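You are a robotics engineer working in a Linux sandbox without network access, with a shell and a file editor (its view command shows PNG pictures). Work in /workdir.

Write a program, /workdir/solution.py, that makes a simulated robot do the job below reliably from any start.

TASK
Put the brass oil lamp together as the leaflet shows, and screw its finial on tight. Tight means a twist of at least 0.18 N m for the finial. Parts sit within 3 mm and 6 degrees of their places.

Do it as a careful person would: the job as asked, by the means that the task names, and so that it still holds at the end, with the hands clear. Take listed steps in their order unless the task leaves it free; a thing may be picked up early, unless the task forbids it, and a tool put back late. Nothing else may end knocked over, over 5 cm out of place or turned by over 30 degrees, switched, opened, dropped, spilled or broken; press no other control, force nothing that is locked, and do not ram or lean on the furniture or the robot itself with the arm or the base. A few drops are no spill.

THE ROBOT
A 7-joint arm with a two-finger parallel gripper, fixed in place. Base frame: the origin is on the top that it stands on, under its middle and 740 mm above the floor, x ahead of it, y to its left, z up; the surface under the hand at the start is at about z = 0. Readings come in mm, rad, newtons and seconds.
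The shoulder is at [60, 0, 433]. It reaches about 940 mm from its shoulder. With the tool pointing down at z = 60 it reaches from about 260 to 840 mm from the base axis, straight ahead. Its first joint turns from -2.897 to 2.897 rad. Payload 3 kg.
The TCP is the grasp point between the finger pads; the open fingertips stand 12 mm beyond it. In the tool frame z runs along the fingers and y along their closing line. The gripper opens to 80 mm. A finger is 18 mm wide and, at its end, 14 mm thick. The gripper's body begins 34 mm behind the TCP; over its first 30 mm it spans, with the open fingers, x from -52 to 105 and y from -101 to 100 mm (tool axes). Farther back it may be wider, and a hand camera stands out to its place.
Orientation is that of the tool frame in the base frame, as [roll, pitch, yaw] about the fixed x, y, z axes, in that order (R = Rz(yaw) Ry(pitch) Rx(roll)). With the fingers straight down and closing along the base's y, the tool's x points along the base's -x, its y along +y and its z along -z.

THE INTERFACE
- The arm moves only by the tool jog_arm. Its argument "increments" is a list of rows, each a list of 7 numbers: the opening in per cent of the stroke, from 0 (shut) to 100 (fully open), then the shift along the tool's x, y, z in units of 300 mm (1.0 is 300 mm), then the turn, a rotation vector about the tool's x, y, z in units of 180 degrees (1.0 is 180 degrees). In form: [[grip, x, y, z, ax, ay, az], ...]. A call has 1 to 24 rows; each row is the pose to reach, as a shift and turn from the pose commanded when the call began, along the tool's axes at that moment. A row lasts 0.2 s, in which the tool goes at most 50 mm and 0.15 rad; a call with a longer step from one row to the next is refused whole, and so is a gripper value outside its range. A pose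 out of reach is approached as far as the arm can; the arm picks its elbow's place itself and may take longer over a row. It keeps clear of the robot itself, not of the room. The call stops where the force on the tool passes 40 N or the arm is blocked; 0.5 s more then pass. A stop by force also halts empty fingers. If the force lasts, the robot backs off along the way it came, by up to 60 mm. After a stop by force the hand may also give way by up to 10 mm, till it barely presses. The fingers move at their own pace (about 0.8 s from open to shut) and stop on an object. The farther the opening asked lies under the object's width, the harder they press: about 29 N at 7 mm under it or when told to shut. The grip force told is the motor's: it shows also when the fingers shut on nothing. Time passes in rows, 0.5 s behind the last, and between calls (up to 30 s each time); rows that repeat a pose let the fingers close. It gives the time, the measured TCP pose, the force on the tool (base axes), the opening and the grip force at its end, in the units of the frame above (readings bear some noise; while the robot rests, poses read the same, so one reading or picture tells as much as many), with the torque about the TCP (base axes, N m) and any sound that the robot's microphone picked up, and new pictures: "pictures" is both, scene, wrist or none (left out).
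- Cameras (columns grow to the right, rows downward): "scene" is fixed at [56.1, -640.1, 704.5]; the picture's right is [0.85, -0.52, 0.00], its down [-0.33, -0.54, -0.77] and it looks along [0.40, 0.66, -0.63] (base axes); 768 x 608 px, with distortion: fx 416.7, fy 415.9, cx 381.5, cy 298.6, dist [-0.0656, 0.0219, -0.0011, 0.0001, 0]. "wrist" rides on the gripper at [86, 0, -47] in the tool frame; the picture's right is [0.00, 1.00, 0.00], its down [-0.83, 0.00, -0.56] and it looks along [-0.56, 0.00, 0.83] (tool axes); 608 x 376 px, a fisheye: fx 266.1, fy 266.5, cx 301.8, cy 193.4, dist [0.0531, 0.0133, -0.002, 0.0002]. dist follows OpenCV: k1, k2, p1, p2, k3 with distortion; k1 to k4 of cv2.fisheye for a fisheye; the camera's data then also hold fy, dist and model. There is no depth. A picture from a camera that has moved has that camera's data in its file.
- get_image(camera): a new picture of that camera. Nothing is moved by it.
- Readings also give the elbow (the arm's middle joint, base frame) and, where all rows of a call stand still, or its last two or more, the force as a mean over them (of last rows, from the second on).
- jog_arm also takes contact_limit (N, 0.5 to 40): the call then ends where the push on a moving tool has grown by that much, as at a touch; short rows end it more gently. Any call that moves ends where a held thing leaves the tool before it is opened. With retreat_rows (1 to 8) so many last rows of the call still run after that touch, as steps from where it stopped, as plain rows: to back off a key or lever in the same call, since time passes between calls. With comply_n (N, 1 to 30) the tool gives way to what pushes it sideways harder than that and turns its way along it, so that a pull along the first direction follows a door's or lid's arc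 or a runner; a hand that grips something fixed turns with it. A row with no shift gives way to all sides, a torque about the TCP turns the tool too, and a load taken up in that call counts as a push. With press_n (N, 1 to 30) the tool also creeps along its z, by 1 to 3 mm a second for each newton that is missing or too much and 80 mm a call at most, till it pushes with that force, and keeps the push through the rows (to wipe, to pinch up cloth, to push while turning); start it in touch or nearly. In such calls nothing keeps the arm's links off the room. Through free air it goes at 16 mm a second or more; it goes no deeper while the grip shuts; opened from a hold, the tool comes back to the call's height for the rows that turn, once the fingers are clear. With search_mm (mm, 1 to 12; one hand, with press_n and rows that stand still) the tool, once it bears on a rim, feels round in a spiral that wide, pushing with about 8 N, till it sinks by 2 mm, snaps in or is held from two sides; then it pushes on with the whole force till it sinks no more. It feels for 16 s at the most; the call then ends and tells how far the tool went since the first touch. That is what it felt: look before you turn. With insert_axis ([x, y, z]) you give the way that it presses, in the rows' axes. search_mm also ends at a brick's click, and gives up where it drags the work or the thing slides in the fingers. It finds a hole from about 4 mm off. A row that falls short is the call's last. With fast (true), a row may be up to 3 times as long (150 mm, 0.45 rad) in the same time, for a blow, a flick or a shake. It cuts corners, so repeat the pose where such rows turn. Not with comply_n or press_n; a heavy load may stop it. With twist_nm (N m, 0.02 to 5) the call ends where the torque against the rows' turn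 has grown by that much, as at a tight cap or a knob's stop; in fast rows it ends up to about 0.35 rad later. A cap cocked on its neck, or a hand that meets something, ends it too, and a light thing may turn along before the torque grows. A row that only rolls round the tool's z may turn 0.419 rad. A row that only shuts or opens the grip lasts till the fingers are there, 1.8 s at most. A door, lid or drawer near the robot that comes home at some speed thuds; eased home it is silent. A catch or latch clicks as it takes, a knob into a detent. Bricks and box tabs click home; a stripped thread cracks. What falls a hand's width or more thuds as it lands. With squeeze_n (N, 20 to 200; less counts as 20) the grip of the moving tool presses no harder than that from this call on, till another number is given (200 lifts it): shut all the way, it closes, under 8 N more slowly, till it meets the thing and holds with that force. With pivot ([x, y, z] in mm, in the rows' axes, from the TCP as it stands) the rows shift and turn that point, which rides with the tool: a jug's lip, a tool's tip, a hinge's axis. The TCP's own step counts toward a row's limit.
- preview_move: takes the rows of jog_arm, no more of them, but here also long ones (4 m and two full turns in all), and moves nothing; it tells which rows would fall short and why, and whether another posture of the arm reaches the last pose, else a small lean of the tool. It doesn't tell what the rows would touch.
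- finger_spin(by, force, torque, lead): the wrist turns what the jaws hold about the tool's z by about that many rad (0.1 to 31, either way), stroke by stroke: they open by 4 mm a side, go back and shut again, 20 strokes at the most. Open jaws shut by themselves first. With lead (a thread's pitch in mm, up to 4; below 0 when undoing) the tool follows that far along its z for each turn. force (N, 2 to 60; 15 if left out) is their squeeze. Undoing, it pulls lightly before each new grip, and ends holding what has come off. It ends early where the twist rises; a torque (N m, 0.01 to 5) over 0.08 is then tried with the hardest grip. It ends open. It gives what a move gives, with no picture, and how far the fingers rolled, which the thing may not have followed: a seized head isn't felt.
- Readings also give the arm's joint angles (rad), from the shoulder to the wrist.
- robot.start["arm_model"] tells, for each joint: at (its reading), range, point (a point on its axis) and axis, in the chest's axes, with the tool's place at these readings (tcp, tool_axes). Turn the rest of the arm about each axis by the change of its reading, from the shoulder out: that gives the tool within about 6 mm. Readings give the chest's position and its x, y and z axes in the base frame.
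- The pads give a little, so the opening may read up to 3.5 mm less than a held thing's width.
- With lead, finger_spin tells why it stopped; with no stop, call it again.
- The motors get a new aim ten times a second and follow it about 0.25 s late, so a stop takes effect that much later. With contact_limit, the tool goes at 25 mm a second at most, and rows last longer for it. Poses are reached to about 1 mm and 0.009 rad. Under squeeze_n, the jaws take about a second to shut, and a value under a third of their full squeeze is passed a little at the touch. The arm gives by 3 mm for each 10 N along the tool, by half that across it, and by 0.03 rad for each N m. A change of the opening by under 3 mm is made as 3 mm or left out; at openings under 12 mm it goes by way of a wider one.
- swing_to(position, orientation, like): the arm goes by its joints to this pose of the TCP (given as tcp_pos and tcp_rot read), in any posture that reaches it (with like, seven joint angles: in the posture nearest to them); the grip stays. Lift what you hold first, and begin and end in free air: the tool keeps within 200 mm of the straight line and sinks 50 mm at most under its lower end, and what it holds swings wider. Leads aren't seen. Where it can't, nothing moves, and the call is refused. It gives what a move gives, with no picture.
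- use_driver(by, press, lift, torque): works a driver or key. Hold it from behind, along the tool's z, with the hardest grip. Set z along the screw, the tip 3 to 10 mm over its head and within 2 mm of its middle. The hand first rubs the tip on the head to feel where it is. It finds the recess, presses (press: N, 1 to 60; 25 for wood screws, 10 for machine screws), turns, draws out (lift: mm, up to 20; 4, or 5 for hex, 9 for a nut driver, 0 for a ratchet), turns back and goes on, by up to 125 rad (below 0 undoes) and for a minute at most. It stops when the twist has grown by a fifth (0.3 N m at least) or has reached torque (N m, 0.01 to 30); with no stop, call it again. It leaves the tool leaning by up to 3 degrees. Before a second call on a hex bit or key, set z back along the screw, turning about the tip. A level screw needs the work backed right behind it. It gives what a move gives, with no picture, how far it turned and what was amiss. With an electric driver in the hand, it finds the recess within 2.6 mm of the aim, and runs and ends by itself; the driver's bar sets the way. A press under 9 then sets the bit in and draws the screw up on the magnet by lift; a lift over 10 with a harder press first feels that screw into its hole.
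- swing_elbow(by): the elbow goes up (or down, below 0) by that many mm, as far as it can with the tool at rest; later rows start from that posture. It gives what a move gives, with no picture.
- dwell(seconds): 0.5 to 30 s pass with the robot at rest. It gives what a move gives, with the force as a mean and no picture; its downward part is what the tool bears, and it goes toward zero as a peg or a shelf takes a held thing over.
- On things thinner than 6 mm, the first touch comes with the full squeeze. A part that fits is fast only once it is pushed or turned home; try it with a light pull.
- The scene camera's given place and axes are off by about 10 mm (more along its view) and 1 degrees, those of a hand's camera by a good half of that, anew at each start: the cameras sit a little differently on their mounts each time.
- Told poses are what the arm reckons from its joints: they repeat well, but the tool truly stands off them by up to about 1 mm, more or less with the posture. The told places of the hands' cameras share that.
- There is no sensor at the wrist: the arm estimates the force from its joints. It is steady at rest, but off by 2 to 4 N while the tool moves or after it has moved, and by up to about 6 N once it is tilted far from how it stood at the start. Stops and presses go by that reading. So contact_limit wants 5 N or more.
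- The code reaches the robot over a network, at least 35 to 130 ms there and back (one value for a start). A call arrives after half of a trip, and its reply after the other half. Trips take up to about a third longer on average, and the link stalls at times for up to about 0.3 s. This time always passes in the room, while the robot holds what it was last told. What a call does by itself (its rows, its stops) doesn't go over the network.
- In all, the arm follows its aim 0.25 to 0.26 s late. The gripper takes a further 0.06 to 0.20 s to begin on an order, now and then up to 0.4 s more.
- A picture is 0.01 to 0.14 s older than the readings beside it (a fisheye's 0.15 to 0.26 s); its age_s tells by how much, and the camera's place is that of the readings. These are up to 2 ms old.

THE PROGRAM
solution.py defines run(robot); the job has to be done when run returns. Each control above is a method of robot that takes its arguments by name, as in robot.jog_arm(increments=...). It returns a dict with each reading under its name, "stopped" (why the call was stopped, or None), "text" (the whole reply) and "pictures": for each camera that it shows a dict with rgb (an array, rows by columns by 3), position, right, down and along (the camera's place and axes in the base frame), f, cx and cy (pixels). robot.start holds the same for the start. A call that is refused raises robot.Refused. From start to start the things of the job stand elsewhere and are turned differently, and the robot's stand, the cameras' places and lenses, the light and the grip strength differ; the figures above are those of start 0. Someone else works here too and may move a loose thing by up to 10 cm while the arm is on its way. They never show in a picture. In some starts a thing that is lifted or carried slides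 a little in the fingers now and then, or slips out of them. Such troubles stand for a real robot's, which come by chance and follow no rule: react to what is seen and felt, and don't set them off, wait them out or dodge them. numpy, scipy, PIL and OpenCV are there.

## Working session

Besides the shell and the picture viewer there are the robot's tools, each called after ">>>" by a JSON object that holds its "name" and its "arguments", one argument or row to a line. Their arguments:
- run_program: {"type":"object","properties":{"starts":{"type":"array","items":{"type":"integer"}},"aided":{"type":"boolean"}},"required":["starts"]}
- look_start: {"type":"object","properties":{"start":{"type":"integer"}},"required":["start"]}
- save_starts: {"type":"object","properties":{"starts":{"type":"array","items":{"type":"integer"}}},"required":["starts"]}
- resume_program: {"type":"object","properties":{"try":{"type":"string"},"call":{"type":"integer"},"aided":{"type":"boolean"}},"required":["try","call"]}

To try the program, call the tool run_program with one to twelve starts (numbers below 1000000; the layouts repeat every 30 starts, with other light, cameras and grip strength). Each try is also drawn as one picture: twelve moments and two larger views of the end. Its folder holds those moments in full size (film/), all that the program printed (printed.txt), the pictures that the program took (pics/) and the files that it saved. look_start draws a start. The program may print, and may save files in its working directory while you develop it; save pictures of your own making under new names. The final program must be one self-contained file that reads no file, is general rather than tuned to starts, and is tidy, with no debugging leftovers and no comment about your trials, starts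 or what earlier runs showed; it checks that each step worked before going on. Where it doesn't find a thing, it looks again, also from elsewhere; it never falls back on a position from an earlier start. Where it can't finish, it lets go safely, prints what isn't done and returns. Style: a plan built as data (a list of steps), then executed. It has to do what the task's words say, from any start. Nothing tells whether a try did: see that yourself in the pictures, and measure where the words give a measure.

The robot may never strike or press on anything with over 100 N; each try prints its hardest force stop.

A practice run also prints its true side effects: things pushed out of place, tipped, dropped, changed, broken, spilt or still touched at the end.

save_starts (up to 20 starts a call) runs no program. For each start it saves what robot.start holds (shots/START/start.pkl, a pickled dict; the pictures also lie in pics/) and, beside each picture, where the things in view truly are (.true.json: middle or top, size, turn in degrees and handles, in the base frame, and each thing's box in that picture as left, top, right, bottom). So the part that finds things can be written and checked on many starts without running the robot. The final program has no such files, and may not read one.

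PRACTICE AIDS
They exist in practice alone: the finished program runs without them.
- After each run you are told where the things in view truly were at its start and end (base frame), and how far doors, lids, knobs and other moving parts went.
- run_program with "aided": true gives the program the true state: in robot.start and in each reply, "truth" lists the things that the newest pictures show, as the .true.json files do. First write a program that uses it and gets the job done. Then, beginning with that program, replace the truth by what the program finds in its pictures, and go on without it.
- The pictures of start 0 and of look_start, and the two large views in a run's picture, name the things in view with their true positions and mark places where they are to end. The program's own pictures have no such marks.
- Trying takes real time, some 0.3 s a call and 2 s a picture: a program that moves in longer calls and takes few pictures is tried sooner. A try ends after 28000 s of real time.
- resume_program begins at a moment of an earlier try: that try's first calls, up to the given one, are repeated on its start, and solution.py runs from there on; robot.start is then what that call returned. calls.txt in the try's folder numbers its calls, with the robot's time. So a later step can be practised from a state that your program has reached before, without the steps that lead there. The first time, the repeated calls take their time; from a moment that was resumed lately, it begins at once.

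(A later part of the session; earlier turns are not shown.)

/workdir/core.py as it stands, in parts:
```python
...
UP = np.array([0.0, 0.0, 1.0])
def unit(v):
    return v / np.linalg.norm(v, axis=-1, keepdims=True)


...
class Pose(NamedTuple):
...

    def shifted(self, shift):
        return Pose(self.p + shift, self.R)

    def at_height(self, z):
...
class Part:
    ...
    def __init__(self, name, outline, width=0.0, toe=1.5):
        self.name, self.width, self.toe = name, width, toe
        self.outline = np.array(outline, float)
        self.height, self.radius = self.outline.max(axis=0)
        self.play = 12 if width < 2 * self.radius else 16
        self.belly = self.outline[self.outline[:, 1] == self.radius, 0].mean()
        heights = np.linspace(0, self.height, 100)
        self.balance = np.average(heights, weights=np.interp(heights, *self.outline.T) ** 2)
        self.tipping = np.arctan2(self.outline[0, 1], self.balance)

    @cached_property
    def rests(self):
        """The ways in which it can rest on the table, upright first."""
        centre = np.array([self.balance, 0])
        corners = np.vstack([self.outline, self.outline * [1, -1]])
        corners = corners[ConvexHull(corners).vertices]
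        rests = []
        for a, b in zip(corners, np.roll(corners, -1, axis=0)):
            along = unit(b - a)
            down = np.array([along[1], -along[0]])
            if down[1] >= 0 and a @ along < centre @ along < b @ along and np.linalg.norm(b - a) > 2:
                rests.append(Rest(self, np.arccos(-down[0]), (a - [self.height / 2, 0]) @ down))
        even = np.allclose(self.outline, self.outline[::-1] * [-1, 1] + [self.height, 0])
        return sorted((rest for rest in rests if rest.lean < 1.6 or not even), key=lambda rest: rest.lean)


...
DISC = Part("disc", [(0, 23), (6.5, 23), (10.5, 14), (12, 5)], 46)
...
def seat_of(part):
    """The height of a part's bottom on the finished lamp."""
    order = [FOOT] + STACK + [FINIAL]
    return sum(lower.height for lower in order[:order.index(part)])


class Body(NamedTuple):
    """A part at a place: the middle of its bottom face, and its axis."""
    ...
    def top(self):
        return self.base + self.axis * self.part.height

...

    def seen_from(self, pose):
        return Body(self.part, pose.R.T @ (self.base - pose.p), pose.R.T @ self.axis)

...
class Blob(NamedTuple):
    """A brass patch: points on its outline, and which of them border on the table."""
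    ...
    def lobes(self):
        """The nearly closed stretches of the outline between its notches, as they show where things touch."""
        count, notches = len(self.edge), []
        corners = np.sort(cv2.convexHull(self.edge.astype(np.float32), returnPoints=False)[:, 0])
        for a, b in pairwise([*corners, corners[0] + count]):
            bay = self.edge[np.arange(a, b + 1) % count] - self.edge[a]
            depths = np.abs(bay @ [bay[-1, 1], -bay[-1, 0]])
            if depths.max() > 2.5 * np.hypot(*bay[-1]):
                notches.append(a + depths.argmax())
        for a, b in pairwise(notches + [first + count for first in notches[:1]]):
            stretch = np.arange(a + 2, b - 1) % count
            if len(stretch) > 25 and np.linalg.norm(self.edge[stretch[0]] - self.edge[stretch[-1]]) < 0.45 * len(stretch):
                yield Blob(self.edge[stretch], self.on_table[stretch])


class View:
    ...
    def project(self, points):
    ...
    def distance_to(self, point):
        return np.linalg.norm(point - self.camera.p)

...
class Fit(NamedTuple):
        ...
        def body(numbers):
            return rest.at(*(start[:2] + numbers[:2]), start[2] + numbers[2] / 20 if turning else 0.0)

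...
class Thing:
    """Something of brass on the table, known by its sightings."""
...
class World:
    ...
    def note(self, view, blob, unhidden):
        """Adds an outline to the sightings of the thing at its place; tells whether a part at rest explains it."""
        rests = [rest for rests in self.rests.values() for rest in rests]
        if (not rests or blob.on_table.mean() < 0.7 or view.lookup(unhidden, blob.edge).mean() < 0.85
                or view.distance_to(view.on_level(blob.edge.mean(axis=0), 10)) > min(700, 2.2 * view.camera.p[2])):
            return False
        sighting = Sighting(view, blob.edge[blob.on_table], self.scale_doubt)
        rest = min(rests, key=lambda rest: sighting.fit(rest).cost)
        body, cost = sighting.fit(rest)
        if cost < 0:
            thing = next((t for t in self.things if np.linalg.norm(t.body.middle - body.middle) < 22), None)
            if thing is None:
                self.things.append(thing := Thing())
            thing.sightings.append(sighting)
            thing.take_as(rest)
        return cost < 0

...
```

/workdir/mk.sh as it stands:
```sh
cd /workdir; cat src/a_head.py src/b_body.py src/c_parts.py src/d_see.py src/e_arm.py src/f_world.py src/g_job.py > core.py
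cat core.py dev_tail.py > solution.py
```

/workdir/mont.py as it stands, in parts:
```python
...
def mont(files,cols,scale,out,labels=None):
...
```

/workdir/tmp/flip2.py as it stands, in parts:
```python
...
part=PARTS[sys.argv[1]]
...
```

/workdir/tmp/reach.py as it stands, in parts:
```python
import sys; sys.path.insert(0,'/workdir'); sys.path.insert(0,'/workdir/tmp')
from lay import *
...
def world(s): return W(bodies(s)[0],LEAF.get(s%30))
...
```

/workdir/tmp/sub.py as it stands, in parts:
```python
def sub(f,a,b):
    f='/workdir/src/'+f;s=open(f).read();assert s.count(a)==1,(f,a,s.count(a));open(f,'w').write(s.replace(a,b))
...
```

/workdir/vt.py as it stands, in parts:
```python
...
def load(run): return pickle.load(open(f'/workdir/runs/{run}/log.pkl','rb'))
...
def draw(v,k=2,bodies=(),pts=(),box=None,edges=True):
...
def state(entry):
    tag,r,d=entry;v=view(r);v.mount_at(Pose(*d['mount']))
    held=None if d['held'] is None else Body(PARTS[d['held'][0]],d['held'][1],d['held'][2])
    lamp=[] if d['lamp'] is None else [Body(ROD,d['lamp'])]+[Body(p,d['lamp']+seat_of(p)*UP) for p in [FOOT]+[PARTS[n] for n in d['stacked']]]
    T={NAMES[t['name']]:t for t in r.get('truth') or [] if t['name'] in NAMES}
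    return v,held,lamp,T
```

```bash
cd /workdir && cat src/g_job.py
```

```text
# ---------------------------------------------------------------- grips

AZIMUTHS = np.radians(np.arange(0, 360, 10))
TILTS = (-0.52, -0.4, -0.25, -0.12, 0.0, 0.2, 0.4, 0.6, 0.75, 0.9)
TILT_RANGE = (-0.55, 0.93)
SEARCH_SPOTS = [(0, 330), (0.6, 330), (1.2, 330), (0.8, 560), (0.3, 620), (-0.3, 620), (-0.8, 560),
                (-1.2, 330), (-0.6, 330)]


def tip_depth(tilt):
    """How far the fingers' lowest corner lies under the TCP."""
    return 12 * np.cos(tilt) + 9 * abs(np.sin(tilt))


def upright_grip(body, azimuth, tilt):
    back = max(0.0, 12 * np.sin(tilt) - 9 * np.cos(tilt))
    return Pose(body.base + (body.part.toe + tip_depth(tilt)) * UP - back * heading(azimuth), hand_down(azimuth, tilt))


def threading_grips(body):
    """(pose, cost) of the grips that lean the hand out of the rod's way, or that let it spin the finial."""
    tilts = {0.0: 0.0} if body.part is FINIAL else {0.72: 0.0, 0.85: 0.07}
    return [(upright_grip(body, azimuth, tilt), tilts[tilt]) for azimuth in AZIMUTHS for tilt in tilts]


def lying_grip(place, azimuth, tilt):
    return Pose(place, hand_down(azimuth, tilt)).at_height(max(place[2], tip_depth(tilt) + 2))


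def moving_grips(body):
    """(pose, cost) of the grips to move a body by; those by which it can be stood up cost the least."""
    if body.is_upright:
        tilts = {-0.45: 0.0, 0.0: 0.0, 0.45: 0.0, 0.65: 0.05}
        return [(upright_grip(body, azimuth, tilt), tilts[tilt]) for azimuth in AZIMUTHS + 0.09 for tilt in tilts]
    lean, toward = np.arccos(np.clip(body.axis[2], -1, 1)), np.arctan2(body.axis[1], body.axis[0])
    belly = body.base + body.part.belly * body.axis
    grips = []
    for azimuth in toward + AZIMUTHS[::1 if lean < 3 else 3]:
        turn = np.copysign(lean, np.cos(azimuth - toward))
        askew = abs(np.sin(azimuth - toward) * np.sin(lean))
        for tilt in TILTS if askew < 0.55 else ():
            left = abs(tilt + turn - np.clip(tilt + turn, *TILT_RANGE))
            along = np.clip(tip_depth(0.9) + 2.5 - body.part.belly, 0, 7) if left < 0.8 else 2.0
            place = belly + along * np.sin(lean) * heading(toward)
            grips.append((lying_grip(place, azimuth, tilt), min(left, 0.7 + 0.05 * left) + 1.5 * askew))
    return grips


def endwise_grips(body):
    """(pose, cost) of the grips that take a lying body by its two ends."""
    toward = np.arctan2(body.axis[1], body.axis[0])
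    return [(lying_grip(body.middle, toward + turn, tilt), abs(np.cos(turn)))
            for turn in np.radians([-100, -90, -80, 80, 90, 100]) for tilt in TILTS if abs(body.axis[2]) < 0.6]


def approaches(body, grips, obstacles):
    """(poses, cost) of the ways to each grip, with two stops to look from, by which the body can be taken away."""
    points = body.spheres()
    least = min(0.0, room_left(points, obstacles))
    options = []
    for grip, cost in grips:
        for way, extra in ((UP, 0.0), (unit(3 * UP - grip.R[:, 2]), 0.04), (-grip.R[:, 2], 0.08)):
            swept = np.vstack([points + np.r_[length * way, 0] for length in range(10, 121, 10)])
            if room_left(swept, obstacles) >= least:
                options += [([grip.shifted(length * way), grip.shifted(40 * way), grip], cost + extra + more)
                            for length, more in ((120, 0.0), (50, 0.15))]
    return options


def upright_tilt(held):
    """The hand's tilt at which the held part stands upright."""
    return np.arctan2(held.axis[0], -held.axis[2])


def setting_tilt(held):
    """The hand's tilt at which to set a part down: as upright as can be, but a finial that would topple on its side."""
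    upright = upright_tilt(held)
    tilt = np.clip(upright, *TILT_RANGE)
    if held.part is FINIAL and hand_down(0.0, tilt)[2] @ held.axis < np.cos(0.45):
        return np.clip(upright - np.copysign(1.61, upright), *TILT_RANGE)
    return tilt


def upright_at(held, R, base):
    """The tool's pose, turned about as R, in which the held part stands upright at base."""
    R = spin(np.cross(R @ held.axis, UP)) @ R
    return Pose(base - R @ held.base, R)


def rod_room(held):
    """How far the rod can pass through the held part before it comes close to the hand or the camera."""
    lengths = np.arange(0, 150.0)
    x, _, z = (held.base + lengths[:, None] * held.axis).T
    return lengths[np.argmax(((z < -31) & (x < 24)) | (z < 0.38 * x - 88) | (x > 70))]


# ---------------------------------------------------------------- the job

class Job:
    """The arm, what it knows of the table, and what it holds (in the tool's frame)."""

    def __init__(self, robot):
        self.arm = Arm(robot)
        self.world = World(robot.start["pictures"]["wrist"], self.arm.pose)
        self.bearing = work_bearing(View(robot.start["pictures"]["scene"]), self.arm.pose.p)
        self.held, self.held_width = None, 0.0
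        self.way_out, self.visited = None, []
        self.last_seen = {}
        self.felt_tight = False

    # -------- getting about

    def hand(self):
        return hand_spheres(self.arm.gap, self.held)

    def look(self):
        view = self.world.view(self.arm.picture(), self.arm.pose, self.arm.gap)
        self.check_hold()
        self.world.take_in(view, self.held)
        self.last_seen |= {part: thing.body.base for part, thing in self.world.named.items()}
        return view

    def check_hold(self):
        if self.held is not None and self.arm.gap < self.held_width - 6:
            part = self.held.part
            self.release()
            raise Failure(f"the {part.name} slipped out of the fingers")

    def move(self, goal, step=20.0, **options):
        arrived = self.arm.line(goal, step, **options)
        self.check_hold()
        return arrived

    def leave(self):
        """Goes back the way by which the hand came in among things."""
        if self.way_out is not None:
            self.move(Pose(self.way_out.p, self.arm.pose.R), 20 if self.held is None else 12)
            if np.linalg.norm(self.arm.pose.p - self.way_out.p) > 12:
                raise Failure("the hand does not get clear")
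            self.way_out = None

    def travel(self, goal):
        for q in route(self.arm.joints, goal, self.hand(), self.world.obstacles()):
            arrived = self.arm.swing(q)
            self.check_hold()
            if not arrived:
                raise Failure("the arm does not get where it should")

    def visit(self, options, without=None):
        """Goes to the first pose of the best (poses, cost) option that is in reach and clear; gives its poses.

        Options like those that were already tried in this step come later.
        """
        self.leave()
        options = [(poses, cost + 0.3 * sum(map(poses[-1].is_like, self.visited))) for poses, cost in options]
        for station in stations(options, self.hand(), self.world.obstacles(without), self.arm.joints)[:10:3]:
            self.visited.append(station.poses[-1])
            with suppress(OutOfReach):
                self.travel(station.q)
                if len(station.poses) == 1 or self.arm.reaches(station.poses[1:]):
                    return station.poses
        raise OutOfReach("no pose for it is in reach and clear")

    def camera_over(self, spot, R, height):
        return Pose(spot - R @ self.world.mount.p, R).at_height(height)

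    def look_down_on(self, spot, height, turn=0.0):
        """Looks from straight over a spot; turn is how far the camera should stand from the arm's side."""
        azimuth = bearing_of(spot) + np.pi + turn
        self.visit([([self.camera_over(spot, hand_down(azimuth + more, tilt), height)], 0.3 * more ** 2 - 0.1 * tilt)
                    for more in np.arange(-0.9, 1.0, 0.3) for tilt in (-0.2, 0.1, 0.3, 0.5)])
        return self.look()

    # -------- finding things

    def survey(self):
        """Looks over the table from high up, further round each time till the foot and the leaflet are seen."""
        arm, world = self.arm, self.world
        arm.line(arm.pose.at_height(400))
        sweep = np.array([-0.7, 0, 0.7]) * (1 if bearing_of(arm.pose.p) < self.bearing else -1)
        for turns in (sweep, [1.4, 0.35, -0.35, -1.4]):
            for bearing in self.bearing + np.array(turns):
                pose = Pose(SHOULDER + 400 * heading(bearing), hand_down(bearing + np.pi, 0.25)).at_height(400)
                with suppress(OutOfReach):
                    self.visit([([pose], 0.0)])
                    world.views.append(self.look())
            if FOOT in world.named:
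                world.calibrate()
                if world.find_leaflet(self.bearing):
                    return

    def is_surveyed(self):
        return FOOT in self.world.named and bool(self.world.walls)

    def calibrate(self):
        """Looks down on the rod from three sides, to learn how the camera sits on the hand."""
        world, views = self.world, []
        for turn in (-1.5, 0.0, 1.5):
            with suppress(OutOfReach):
                views.append(self.look_down_on(self.find(FOOT).base, 245, turn))
                world.views.append(views[-1])
        self.find(FOOT)
        world.scale_doubt = 0.0
        world.calibrate()
        tip = self.find(FOOT).base + ROD.height * UP
        tips = [(view, pixel) for view in views if (pixel := view.round_spot(tip, UP, TIP, 6)) is not None]
        if len(tips) >= 2 and world.calibrate(tips) < 0.6:
            world.lamp = self.find(FOOT).base
            world.remove(FOOT)
            world.find_leaflet(self.bearing)
            self.search(lambda: len(world.named) == len(world.rests))

    def is_calibrated(self):
        return self.world.lamp is not None

    def search(self, found, first=()):
        """Looks down on one spot of the table after the other, till found() is true."""
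        spots = [SHOULDER + reach * heading(self.bearing + turn) for turn, reach in SEARCH_SPOTS]
        for spot in [*first, *spots]:
            if found():
                return
            with suppress(OutOfReach):
                self.look_down_on(spot, 260)

    def find(self, part):
        """Where a part is on the table; it is looked for if that is not known."""
        world = self.world
        if part not in world.named:
            world.expect_anyhow(part)
            self.search(lambda: part in world.named, [self.last_seen[part]] if part in self.last_seen else [])
        if part not in world.named:
            raise Failure(f"the {part.name} is nowhere to be seen")
        return world.named[part].body

    # -------- picking up and putting down

    def take(self, part, grips, width):
        """Picks a part up by one of grips(body), unless it is no longer where and as it had been seen."""
        arm, world = self.arm, self.world
        body = self.find(part)
        arm.set_opening(width + part.play)
        poses = self.visit(approaches(body, grips(body), world.obstacles(part)), part)
        self.way_out = poses[0]
        for stop in range(2):
            view = self.look()
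            seen = world.named[part].body if part in world.named else None
            if seen is None or np.linalg.norm(seen.middle - body.middle) > 10 or seen.axis @ body.axis < 0.95:
                return self.leave()
            if close := world.refine(view, seen):
                poses, body = [pose.shifted(close.middle - body.middle) for pose in poses], close
            if not is_clear(poses[stop:], self.hand(), world.obstacles(part), -2.0):
                return self.leave()
            if not (self.move(poses[1]) if stop == 0 else self.move(poses[2], 5, contact_limit=8)):
                raise Failure(f"the fingers met something on their way to the {part.name}")

        arm.set_opening(0, squeeze_n=60)
        gripped = world.refine(world.view(arm.picture(), arm.pose, arm.gap), body) or body
        if abs(arm.gap - width + 0.6) > 2.5 or np.linalg.norm(gripped.middle - body.middle) > 4:
            arm.set_opening(width + part.play)
            raise Failure(f"the fingers did not close on the {part.name} as they should")
        self.held, self.held_width = gripped.seen_from(arm.pose), width
        world.remove(part)
        world.caution = 1.0
        self.leave()

    def release(self):
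        part = self.held.part
        self.last_seen[part] = self.held.carried_by(self.arm.pose).base
        self.held = None
        self.world.expect_anyhow(part)
        self.arm.set_opening(self.held_width + part.play)

    def feel_out(self, view):
        """Measures anew how the held part sits in the fingers."""
        body, unhidden = self.held.carried_by(view.tool), view.unhidden(self.world.bodies())
        found = fit_close(view, unhidden, body, ASKEW)
        if found is None or found.axis @ body.axis > np.cos(0.09):
            found = fit_close(view, unhidden, body, IN_HAND) or body
        self.held = found.seen_from(view.tool)

    def is_handy(self, station):
        """Whether the held part, if set down at this station, is easy to pick up again."""
        part, body = self.held.part, self.held.carried_by(station.poses[1])
        if body.axis[2] > np.cos(part.tipping):
            body = Body(part, body.middle * [1, 1, 0])
            grips = threading_grips(body)[::9]
        else:
            grips = sorted(moving_grips(body), key=lambda grip: grip[1])[:2]
        obstacles = self.world.obstacles()
        found = stations(approaches(body, grips, obstacles), hand_spheres(part.width + part.play), obstacles, station.q)
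        return bool(found) and found[0].cost < 0.45

    def put_down(self):
        """Sets the held part on a free spot from which it is easy to pick up again."""
        arm, world, hand = self.arm, self.world, self.hand()
        tilt = setting_tilt(self.held)
        height = 1.5 - (hand[:, :3] @ hand_down(0.0, tilt)[2] - hand[:, 3]).min()
        spots = [SHOULDER * [1, 1, 0] + reach * heading(self.bearing + turn)
                 for reach in (340, 400, 460, 520) for turn in np.arange(-1.2, 1.21, 0.15)]
        spots = sorted(filter(world.is_free, spots), key=lambda spot: np.linalg.norm(spot - arm.pose.p))[:8]
        turns = [hand_down(azimuth, tilt) for azimuth in AZIMUTHS[::3]]
        downs = [Pose(spot - R @ self.held.middle, R).at_height(height) for spot in spots for R in turns]
        found = stations([([down.shifted(50 * UP), down, down.shifted(-60 * down.R[:, 2])],
                           np.linalg.norm(down.p - arm.pose.p) / 3000) for down in downs],
                         hand, world.obstacles(), arm.joints)
        best = list(islice(filter(self.is_handy, found), 4)) or found[:4]
        _, down, self.way_out = self.visit([(station.poses, 0.0) for station in best])
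        self.move(down.shifted(16 * UP), 10)
        if self.move(down.shifted(4 * UP), 2, contact_limit=9):
            self.move(down.shifted(-2.5 * UP), 0.8, contact_limit=5)
        self.release()
        self.leave()
        self.look()

    def fetch(self, part):
        """Gets a part into the hand, upright; it is first stood up or moved if it cannot be gripped so."""
        if self.held is not None:
            self.put_down()
        for _ in range(8):
            if not self.find(part).is_upright:
                self.stand_up(part)
                continue
            try:
                self.take(part, threading_grips, part.width)
            except OutOfReach:
                self.stand_up(part)
            if self.held is not None:
                return
        raise Failure(f"the {part.name} could not be picked up")

    def stand_up(self, part):
        """Sets a part down where it is handy; if there is no way to pick it up, the margins shrink for the next try."""
        for grips, width in ((moving_grips, part.width), (endwise_grips, part.height)):
            with suppress(OutOfReach):
                self.take(part, grips, width)
                break
        else:
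            if self.world.caution < 0.3:
                raise Failure(f"there is no room to pick the {part.name} up")
            self.world.caution -= 0.3
        if self.held is not None:
            self.put_down()

    # -------- at the lamp

    def over_rod(self, R, height):
        return upright_at(self.held, R, self.world.lamp + height * UP)

    def held_height(self):
        return self.held.carried_by(self.arm.pose).base[2]

    def lowest_on_rod(self):
        seat = seat_of(self.held.part)
        return seat if self.held.part is FINIAL else max(seat + 0.5, ROD.height - rod_room(self.held))

    def sight(self):
        """Holds the camera straight over the rod, to measure its tip and the held part; gives the hand's axes."""
        world = self.world
        for _ in range(4):
            tilt, points = upright_tilt(self.held), self.held.points()
            past = next(t for t in tilt - np.arange(0, 3, 0.05)
                        if ((points - world.mount.p) @ hand_down(0.0, t)[0]).max() < -9)
            height = ROD.height + 22 - (points @ hand_down(0.0, past)[2]).min()
            levels = (ROD.height + 22, self.lowest_on_rod())
            poses = self.visit([([self.camera_over(world.lamp, hand_down(azimuth, past), height),
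                                  *(self.over_rod(hand_down(azimuth, tilt), level) for level in levels)], 0.0)
                                for azimuth in AZIMUTHS], FOOT)
            lamp, view = world.lamp, self.look()
            self.feel_out(view)
            tip = view.round_spot(lamp + ROD.height * UP, UP, TIP, 7)
            if tip is not None and np.array_equal(lamp, world.lamp):
                world.lamp = view.on_level(tip, ROD.height) * [1, 1, 0]
                if abs(upright_tilt(self.held) - tilt) < 0.08:
                    return poses[1].R
        raise Failure("the tip of the rod is not seen")

    def enter(self):
        """Brings the held part's bore over the rod's tip."""
        part = self.held.part
        for _ in range(3):
            R = self.sight()
            if abs(self.held.axis[1]) > 0.15 or (part is FINIAL and abs(upright_tilt(self.held)) > 0.15):
                raise Failure(f"the {part.name} sits askew in the fingers")
            self.way_out = self.over_rod(R, ROD.height + 22)
            self.move(self.way_out, 10)
            self.move(self.over_rod(R, ROD.height + 4), 5)
            if part is not FINIAL:
                self.move(self.over_rod(R, ROD.height - 7), 1.0, contact_limit=6)
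            if self.held_height() > ROD.height - 5:
                self.arm.feel_for_hole()
                self.check_hold()
            aside = self.held.carried_by(self.arm.pose).base - self.world.lamp
            if aside[2] < ROD.height - 3 and np.hypot(*aside[:2]) < 5:
                self.way_out = self.way_out.shifted(aside * [1, 1, 0])
                return
            self.leave()
        raise Failure(f"the {part.name} does not go onto the rod")

    def thread(self, part):
        """Slides a part down the rod as far as the hand can go with it, and lets it go."""
        self.fetch(part)
        self.enter()
        for _ in range(2):
            if self.move(self.arm.pose.shifted((self.lowest_on_rod() - self.held_height()) * UP), 5, contact_limit=8):
                break
        if self.held_height() > ROD.height - 15:
            raise Failure(f"the {part.name} does not slide down the rod")
        self.release()

    def start_thread(self, part):
        self.fetch(part)
        self.enter()
        self.held = None
        self.world.expect_anyhow(part)
        self.arm.turn_in(6.0, part.width + part.play)

    def screw_tight(self, part):
        """Spins the finial down till the wrist feels that it is tight, and adds a few strokes with a hard grip."""
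        arm, opening = self.arm, part.width + part.play
        if self.felt_tight:
            return
        arm.set_opening(opening)
        grips = threading_grips(Body(part, self.world.lamp + seat_of(part) * UP))
        self.way_out, grip = self.visit([([grip.shifted(50 * UP), grip], cost) for grip, cost in grips], FOOT)
        self.move(grip.shifted(25 * UP), 10)
        if not self.move(grip.shifted(4 * UP), 4, contact_limit=8):
            raise Failure(f"the fingers met something on their way to the {part.name}")
        for rise in (2.5, 0.5):
            arm.turn_in(14.0, opening)
            arm.line(Pose(grip.p + rise * UP, arm.pose.R), 3)
        self.felt_tight = arm.turn_in(14.0, opening) or arm.wrench(grip.p, opening, twist_nm=TIGHT)
        for _ in range(3 * self.felt_tight):
            arm.wrench(grip.p, opening)

    def sits_at(self, part, lowest, highest):
        """Looks from the side, and from other sides if need be, whether a part sits this far over its seat."""
        world = self.world
        if self.held is not None or part in world.named:
            return False
        middle = world.lamp + (seat_of(part) + part.height / 2) * UP
        options = []
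        for azimuth in AZIMUTHS[::2]:
            R, camera = hand_down(azimuth, -0.35), middle + 190 * heading(azimuth) + 75 * UP
            behind = np.c_[middle + np.linspace(0.2, 2.5, 12)[:, None] * (middle - camera), np.zeros(12)]
            options.append(([Pose(camera - R @ world.mount.p, R)], 0.1 * (room_left(behind, world.walls[:1]) < 0)))
        self.arm.set_opening(80)
        for _ in range(3):
            self.visit(options)
            error = world.height_error(self.look(), part)
            if part in world.named:
                return False
            if error is not None and lowest <= error <= highest:
                world.remove(part)
                return True
        return False

    def is_seated(self, part):
        seated = self.sits_at(part, -5, 6)
        self.world.stacked += [part] * seated
        return seated

    def is_on_thread(self, part):
        on_thread = self.sits_at(part, -5, 11)
        self.world.stacked += [part] * on_thread
        return on_thread

    def is_tight(self, part):
        return self.felt_tight and self.sits_at(part, -5, 5)

    def lower_and_release(self):
        self.way_out = self.way_out or self.arm.pose
        self.move(self.arm.pose.at_height(0), 5, contact_limit=8)
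        self.release()

    def let_go(self):
        """Leaves the hand empty and clear, as far as that can be done."""
        self.arm.calls_left = 80
        for set_down in (self.put_down, self.lower_and_release):
            with suppress(Failure, GiveUp):
                if self.held is not None:
                    set_down()
        with suppress(Failure, GiveUp):
            self.leave()


def work_bearing(scene, fallback):
    """The way from the shoulder to the brass that the fixed camera shows on the table."""
    places = [scene.on_level(blob.edge.mean(axis=0), 10) for blob in scene.blobs if blob.on_table.mean() > 0.6]
    return bearing_of(np.mean([p for p in places if np.linalg.norm(p - SHOULDER) < 1000] or [fallback], axis=0))


# ---------------------------------------------------------------- the plan

class Step(NamedTuple):
    text: str
    action: Callable
    check: Callable
    arguments: tuple = ()


PLAN = [
    Step("find the lamp's foot and the leaflet", Job.survey, Job.is_surveyed),
    Step("measure the camera and find the parts", Job.calibrate, Job.is_calibrated),
    *(Step(f"put the {part.name} on the rod", Job.thread, Job.is_seated, (part,)) for part in STACK),
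    Step("start the finial on its thread", Job.start_thread, Job.is_on_thread, (FINIAL,)),
    Step("screw the finial tight", Job.screw_tight, Job.is_tight, (FINIAL,)),
]
ATTEMPTS = 8


def carry_out(job, step):
    job.visited.clear()
    for _ in range(ATTEMPTS):
        try:
            step.action(job, *step.arguments)
        except Failure as failure:
            print(f"{step.text}: {failure}")
        with suppress(Failure):
            job.leave()
            if step.check(job, *step.arguments):
                return
    raise GiveUp(f"a step did not work in {ATTEMPTS} attempts")


def run(robot):
    job = Job(robot)
    for number, step in enumerate(PLAN):
        try:
            carry_out(job, step)
        except Exception as reason:
            print(f"Stopped: {reason}. Not done: " + "; ".join(rest.text for rest in PLAN[number:]))
            job.let_go()
            return
    print("The lamp is put together and its finial is tight.")
```

```bash
cd /workdir && cp -r src tmp/src_v9 && cat > tmp/e1.py <<'EOF'
import sys; sys.path.insert(0,'/workdir/tmp')
from sub import *
sub('d_see.py','''            stretch = np.arange(a + 2, b - 1) % count
            if len(stretch) > 25 and np.linalg.norm(self.edge[stretch[0]] - self.edge[stretch[-1]]) < 0.45 * len(stretch):
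                yield Blob(self.edge[stretch], self.on_table[stretch])
''','''            stretch = np.arange(a + 2, b - 1) % count
            edge = self.edge[stretch]
            if len(edge) > 25 and np.linalg.norm(edge[0] - edge[-1]) < 0.45 * len(edge):
                yield Blob(edge, self.on_table[stretch])
''')
sub('c_parts.py','''        self.tipping = np.arctan2(self.outline[0, 1], self.balance)
''','''        self.tipping = np.arctan2(self.outline[0, 1], self.balance)
        self.is_even = np.allclose(self.outline, self.outline[::-1] * [-1, 1] + [self.height, 0])
''')
sub('c_parts.py','''        even = np.allclose(self.outline, self.outline[::-1] * [-1, 1] + [self.height, 0])
        return sorted((rest for rest in rests if rest.lean < 1.6 or not even), key=lambda rest: rest.lean)
''','''        return sorted((rest for rest in rests if rest.lean < 1.6 or not self.is_even), key=lambda rest: rest.lean)
''')
sub('c_parts.py','''    def seen_from(self, pose):
''','''    def facing(self, way):
        """The same body; if both its ends are alike, the one toward this way counts as its top."""
        return Body(self.part, self.top, -self.axis) if self.part.is_even and self.axis @ way < 0 else self

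    def seen_from(self, pose):
''')
sub('g_job.py','''            seen = world.named[part].body if part in world.named else None
''','''            seen = world.named[part].body.facing(body.axis) if part in world.named else None
''')
sub('f_world.py','''            thing = next((t for t in self.things if np.linalg.norm(t.body.middle - body.middle) < 22), None)
            if thing is None:
                self.things.append(thing := Thing())
''','''            thing = next((thing for thing in self.things if thing.body.overlaps(body)), None)
            if thing is None:
                self.things.append(thing := Thing())
''')
sub('c_parts.py','''    def shifted(self, shift):
        return Body(self.part, self.base + shift, self.axis)
''','''    def overlaps(self, other):
        return np.linalg.norm(self.middle - other.middle) < max(22, 0.75 * (self.part.radius + other.part.radius))

    def shifted(self, shift):
        return Body(self.part, self.base + shift, self.axis)
''')
EOF
python3 tmp/e1.py && sh mk.sh && awk 'length>120' core.py; ls runs | tail -5; ls runs/044_start332 | head; cat tmp/flip2.py; cat vt.py; cat mont.py
```

```text
044_start342
044_start345
044_start348
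044_start353
044_start357
calls.txt
film
film.png
log.pkl
pics
printed.txt
solution.py
trace.txt
import sys; sys.path.insert(0,'/workdir')
from vt import *
import glob,os
from multiprocessing import Pool
np.set_printoptions(suppress=True,precision=1,linewidth=200)
part=PARTS[sys.argv[1]]
def one(run):
    L=load(os.path.basename(run));out=[]
    for i,e in enumerate(L):
        tag,r,d=e
        if d['lamp'] is None or d['held'] is not None or len(d['stacked'])!=STACK.index(part) or not tag.endswith(('take','put_down','look_down_on')): continue
        v,held,lamp,T=state(e);t=T.get(part)
        if t is None or t['centre'][2]>20 or 5<t['tilt']<175: continue
        un=v.unhidden(lamp);c=v.project(np.array(t['centre']))
        b=min(v.blobs,key=lambda b:np.linalg.norm(b.edge.mean(0)-c))
        whole=b.on_table.mean()>0.7 and v.lookup(un,b.edge).mean()>0.85
        s='%s %d %s tilt %d cam %.0f steep %.2f'%(os.path.basename(run),i,tag.split('>')[-1],t['tilt'],v.distance_to(np.array(t['centre'])),unit(v.camera.p-t['centre'])[2])
        rests=(part.rests[0],part.rests[-1])
        if whole:
            S=Sighting(v,b.edge[b.on_table],0.0);f=[S.fit(r) for r in rests]
            s+=' cost %.2f %.2f  diff %.2f'%(f[0].cost,f[1].cost-rests[1].doubt,f[1].cost-rests[1].doubt-f[0].cost)
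            s+=' inset %.2f %.2f'%tuple(np.median(outline_distance(v,x.body,S.edge)) for x in f)
        out.append(s)
    return out
with Pool(2) as P:
    for o in P.imap(one,sorted(glob.glob('/workdir/runs/044*')+glob.glob('/workdir/runs/041*'))):
        for l in o: print(l)
from core import *
import pickle
from mont import mont
NAMES={'bell piece':BELL,'vase piece':VASE,'disc piece':DISC,'spool piece':SPOOL,'large oil dish':LARGE_DISH,'ball piece':BALL,'small oil dish':SMALL_DISH,'cone piece':CONE,'finial':FINIAL,'lamp foot':FOOT}
def load(run): return pickle.load(open(f'/workdir/runs/{run}/log.pkl','rb'))
def tool(r): return Pose(np.array(r['tcp_pos'],float),Rotation.from_euler('xyz',r['tcp_rot']).as_matrix())
def view(r): v=View(r['pictures']['wrist'],tool(r),r['finger_gap']);v.rgb=r['pictures']['wrist']['rgb'];return v
def told_mount(v): return Pose(v.tool.R.T@(v.camera.p-v.tool.p),v.tool.R.T@v.camera.R)
def draw(v,k=2,bodies=(),pts=(),box=None,edges=True):
    im=v.rgb[...,::-1].copy();m=~v.unhidden();im[m]=im[m]*0.8+np.array([40,0,0])
    x0=y0=0
    if box is not None:
        x0,y0,x1,y1=[int(b) for b in box];im=cv2.copyMakeBorder(im,300,300,300,300,0)[y0+300:y1+300,x0+300:x1+300]
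    im=cv2.resize(im,None,fx=k,fy=k,interpolation=cv2.INTER_CUBIC)
    f=lambda p:tuple(int(round(c)) for c in (np.array(p)-[x0,y0]+0.5)*k-0.5)
    if edges:
      for b in v.blobs:
        for p,t in zip(b.edge,b.on_table): cv2.circle(im,f(p),0 if k<4 else 1,(0,0,255) if t else (255,0,255),-1)
    for b in bodies:
        if b is None: continue
        for ring in v.project(b.rings(40)): cv2.polylines(im,[np.array([f(p) for p in ring])],True,(255,255,0),1)
    for p in pts:
        if p is not None: cv2.drawMarker(im,f(p),(0,255,0),0,8)
    return im
PARTS={p.name:p for p in NAMES.values()}
def state(entry):
    tag,r,d=entry;v=view(r);v.mount_at(Pose(*d['mount']))
    held=None if d['held'] is None else Body(PARTS[d['held'][0]],d['held'][1],d['held'][2])
    lamp=[] if d['lamp'] is None else [Body(ROD,d['lamp'])]+[Body(p,d['lamp']+seat_of(p)*UP) for p in [FOOT]+[PARTS[n] for n in d['stacked']]]
    T={NAMES[t['name']]:t for t in r.get('truth') or [] if t['name'] in NAMES}
    return v,held,lamp,T
import sys,cv2,numpy as np
def mont(files,cols,scale,out,labels=None):
    ims=[cv2.imread(f) if isinstance(f,str) else f for f in files]
    ims=[cv2.resize(i,None,fx=scale,fy=scale,interpolation=cv2.INTER_AREA if scale<1 else cv2.INTER_CUBIC) if scale!=1 else i.copy() for i in ims]
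    h=max(i.shape[0] for i in ims);w=max(i.shape[1] for i in ims)
    rows=(len(ims)+cols-1)//cols
    M=np.zeros((rows*h,cols*w,3),np.uint8)
    for k,i in enumerate(ims):
        if labels: cv2.putText(i,str(labels[k]),(3,14),0,0.5,(0,0,255),1,cv2.LINE_AA)
        M[k//cols*h:k//cols*h+i.shape[0],k%cols*w:k%cols*w+i.shape[1]]=i
    cv2.imwrite(out,M)
```

```bash
cd /workdir && cat > tmp/discv.py <<'EOF'
import sys; sys.path.insert(0,'/workdir')
from vt import *
np.set_printoptions(suppress=True,precision=1,linewidth=200)
L=load('044_start332');ims=[];lab=[]
for i,e in enumerate(L):
    tag,r,d=e
    if 'wrist' not in (r.get('pictures') or {}): continue
    v,held,lamp,T=state(e);t=T.get(DISC)
    if t is None or len(d['stacked'])!=2 and not (len(d['stacked'])==3 and 'sits' in tag): continue
    c=np.array(t['centre']);dist=v.distance_to(c)
    print(i,tag,c,t['tilt'],round(dist),round(unit(v.camera.p-c)[2],2))
    p=v.project(c);h=266*36/dist
    im=draw(v,k=1,box=(p[0]-h,p[1]-h,p[0]+h,p[1]+h),edges=False)
    ims.append(cv2.resize(im,(300,300),interpolation=cv2.INTER_CUBIC));lab.append('%d t%d z%d %s'%(i,t['tilt'],c[2],tag.split('>')[-1]))
mont(ims[:30],6,1,'tmp/discv.png',lab)
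EOF
OMP_NUM_THREADS=1 python3 tmp/discv.py
```

```text
35 fetch>take [188.  37.   6.] 0 192 0.93
36 fetch>take [188.  37.   6.] 0 126 1.0
37 fetch>take [189.  37.   6.] 0 103 0.97
38  [266. -12.  85.] 0 102 0.97
39 thread>fetch>find>search>look_down_on [253. 399.   6.] 180 334 0.99
40 thread>fetch>take [253. 399.   6.] 180 219 0.99
41 thread>fetch>take [253. 399.   6.] 180 140 0.96
42 thread>fetch>take [253. 399.   6.] 180 103 0.93
43 thread>enter>sight [321. 252. 235.] 180 102 0.93
44 thread>enter>sight [299. 263. 238.] 179 102 0.94
45 thread>fetch>put_down [295. 395.   6.] 180 142 0.98
46 thread>fetch>take [295. 395.   6.] 180 218 0.99
47 thread>fetch>take [295. 395.   6.] 180 141 0.97
48 thread>fetch>take [295. 395.   6.] 180 103 0.93
49 thread>enter>sight [332. 229. 235.] 180 102 0.93
50 thread>enter>sight [276. 256. 238.] 179 103 0.94
51 is_seated>sits_at [296. 228.  86.] 180 204 0.37
62 is_seated>sits_at [296. 228.  86.] 180 211 0.44
```

View /workdir/tmp/discv.png

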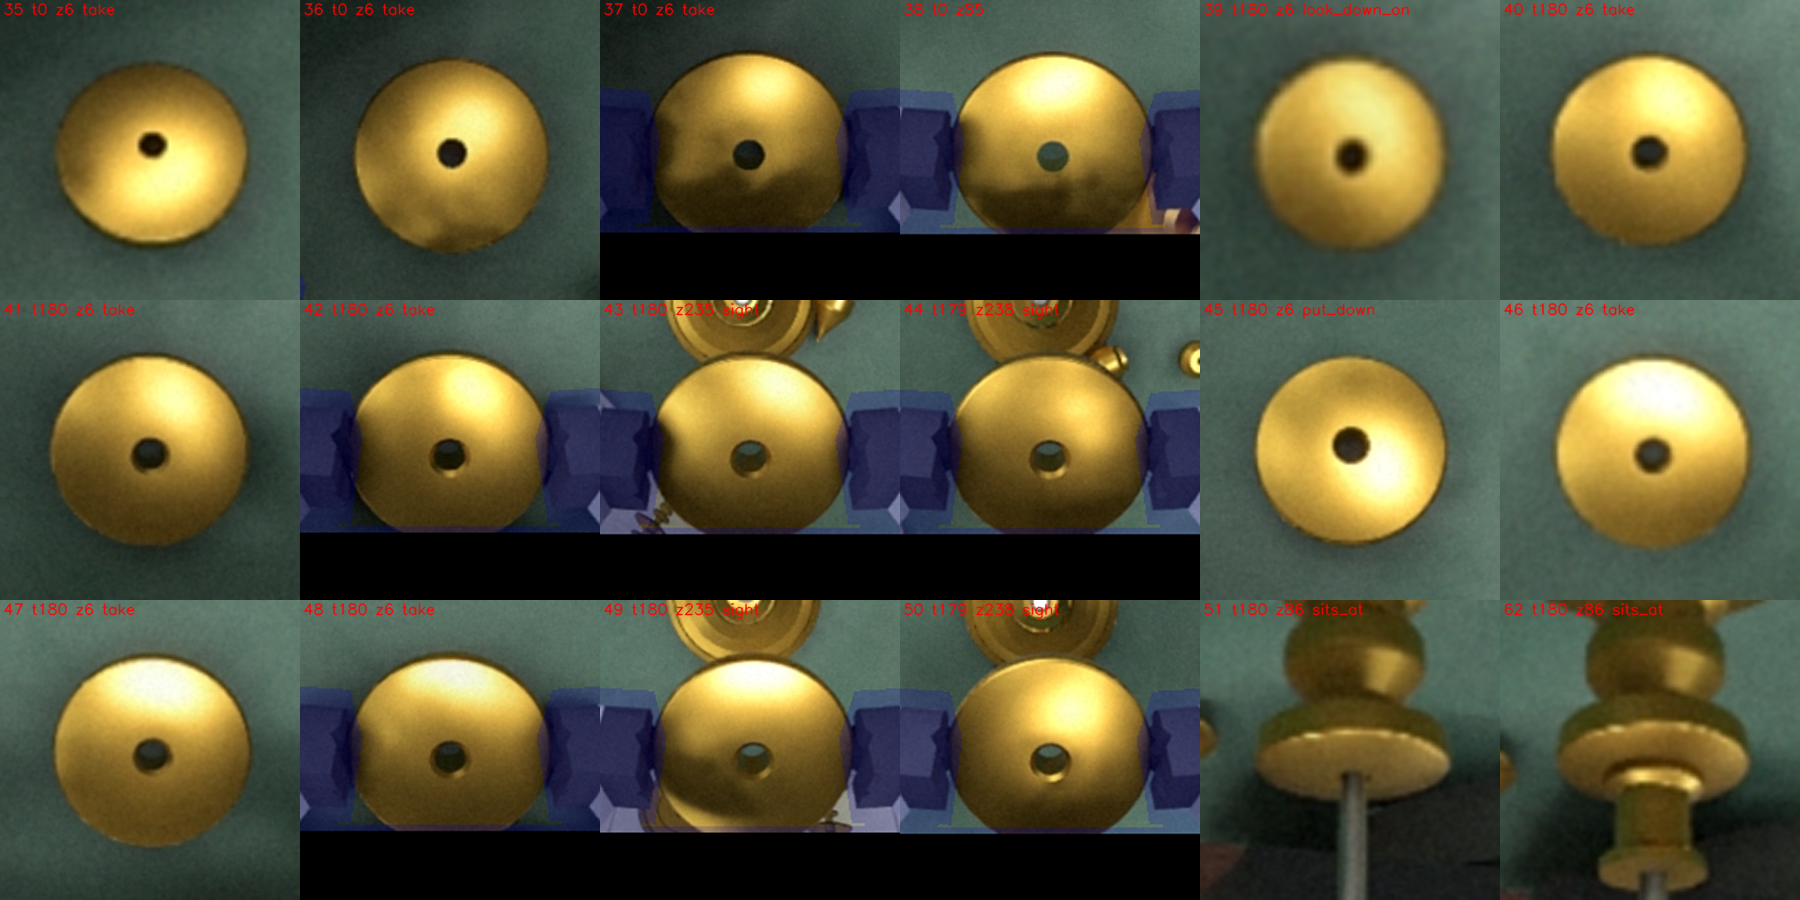

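```bash
cd /workdir && cat > tmp/discv2.py <<'EOF'
import sys; sys.path.insert(0,'/workdir')
from vt import *
np.set_printoptions(suppress=True,precision=1,linewidth=200)
ims=[];lab=[]
for run in ['044_start332','044_start330','044_start334','044_start339','044_start342','044_start345']:
  L=load(run)
  for i,e in enumerate(L):
    tag,r,d=e
    if 'wrist' not in (r.get('pictures') or {}) or 'sits' not in tag or len(d['stacked'])!=2: continue
    v,held,lamp,T=state(e);t=T.get(DISC)
    if t is None or t['centre'][2]<50: continue
    c=np.array(t['centre']);dist=v.distance_to(c)
    print(run,i,tag,c,t['tilt'],round(dist),round(unit(v.camera.p-c)[2],2),t.get('size'))
    p=v.project(c);h=266*36/dist
    for bodies in ([],[Body(DISC,d['lamp']+seat_of(DISC)*UP)]):
        im=draw(v,k=5,box=(p[0]-h,p[1]-h,p[0]+h,p[1]+h),edges=False,bodies=bodies)[::-1,::-1]
        ims.append(cv2.resize(im,(440,440),interpolation=cv2.INTER_CUBIC));lab.append('%s %d t%d'%(run,i,t['tilt']))
mont(ims[:12],4,1,'tmp/discv2.png',lab)
EOF
OMP_NUM_THREADS=1 python3 tmp/discv2.py
```

```text
044_start332 51 is_seated>sits_at [296. 228.  86.] 180 204 0.37 [46.0, 46.0, 12.0]
044_start330 44 is_seated>sits_at [404. 174.  86.] 0 205 0.37 [46.0, 46.0, 12.0]
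044_start334 56 is_seated>sits_at [ 413. -227.   86.] 0 205 0.37 [46.0, 46.0, 12.0]
044_start339 35 is_seated>sits_at [239. 400.  86.] 0 204 0.37 [46.0, 46.0, 12.0]
044_start342 61 is_seated>sits_at [476.  78.  86.] 0 202 0.37 [46.0, 46.0, 12.0]
044_start345 39 is_seated>sits_at [527. 131.  86.] 0 204 0.37 [46.0, 46.0, 12.0]
```

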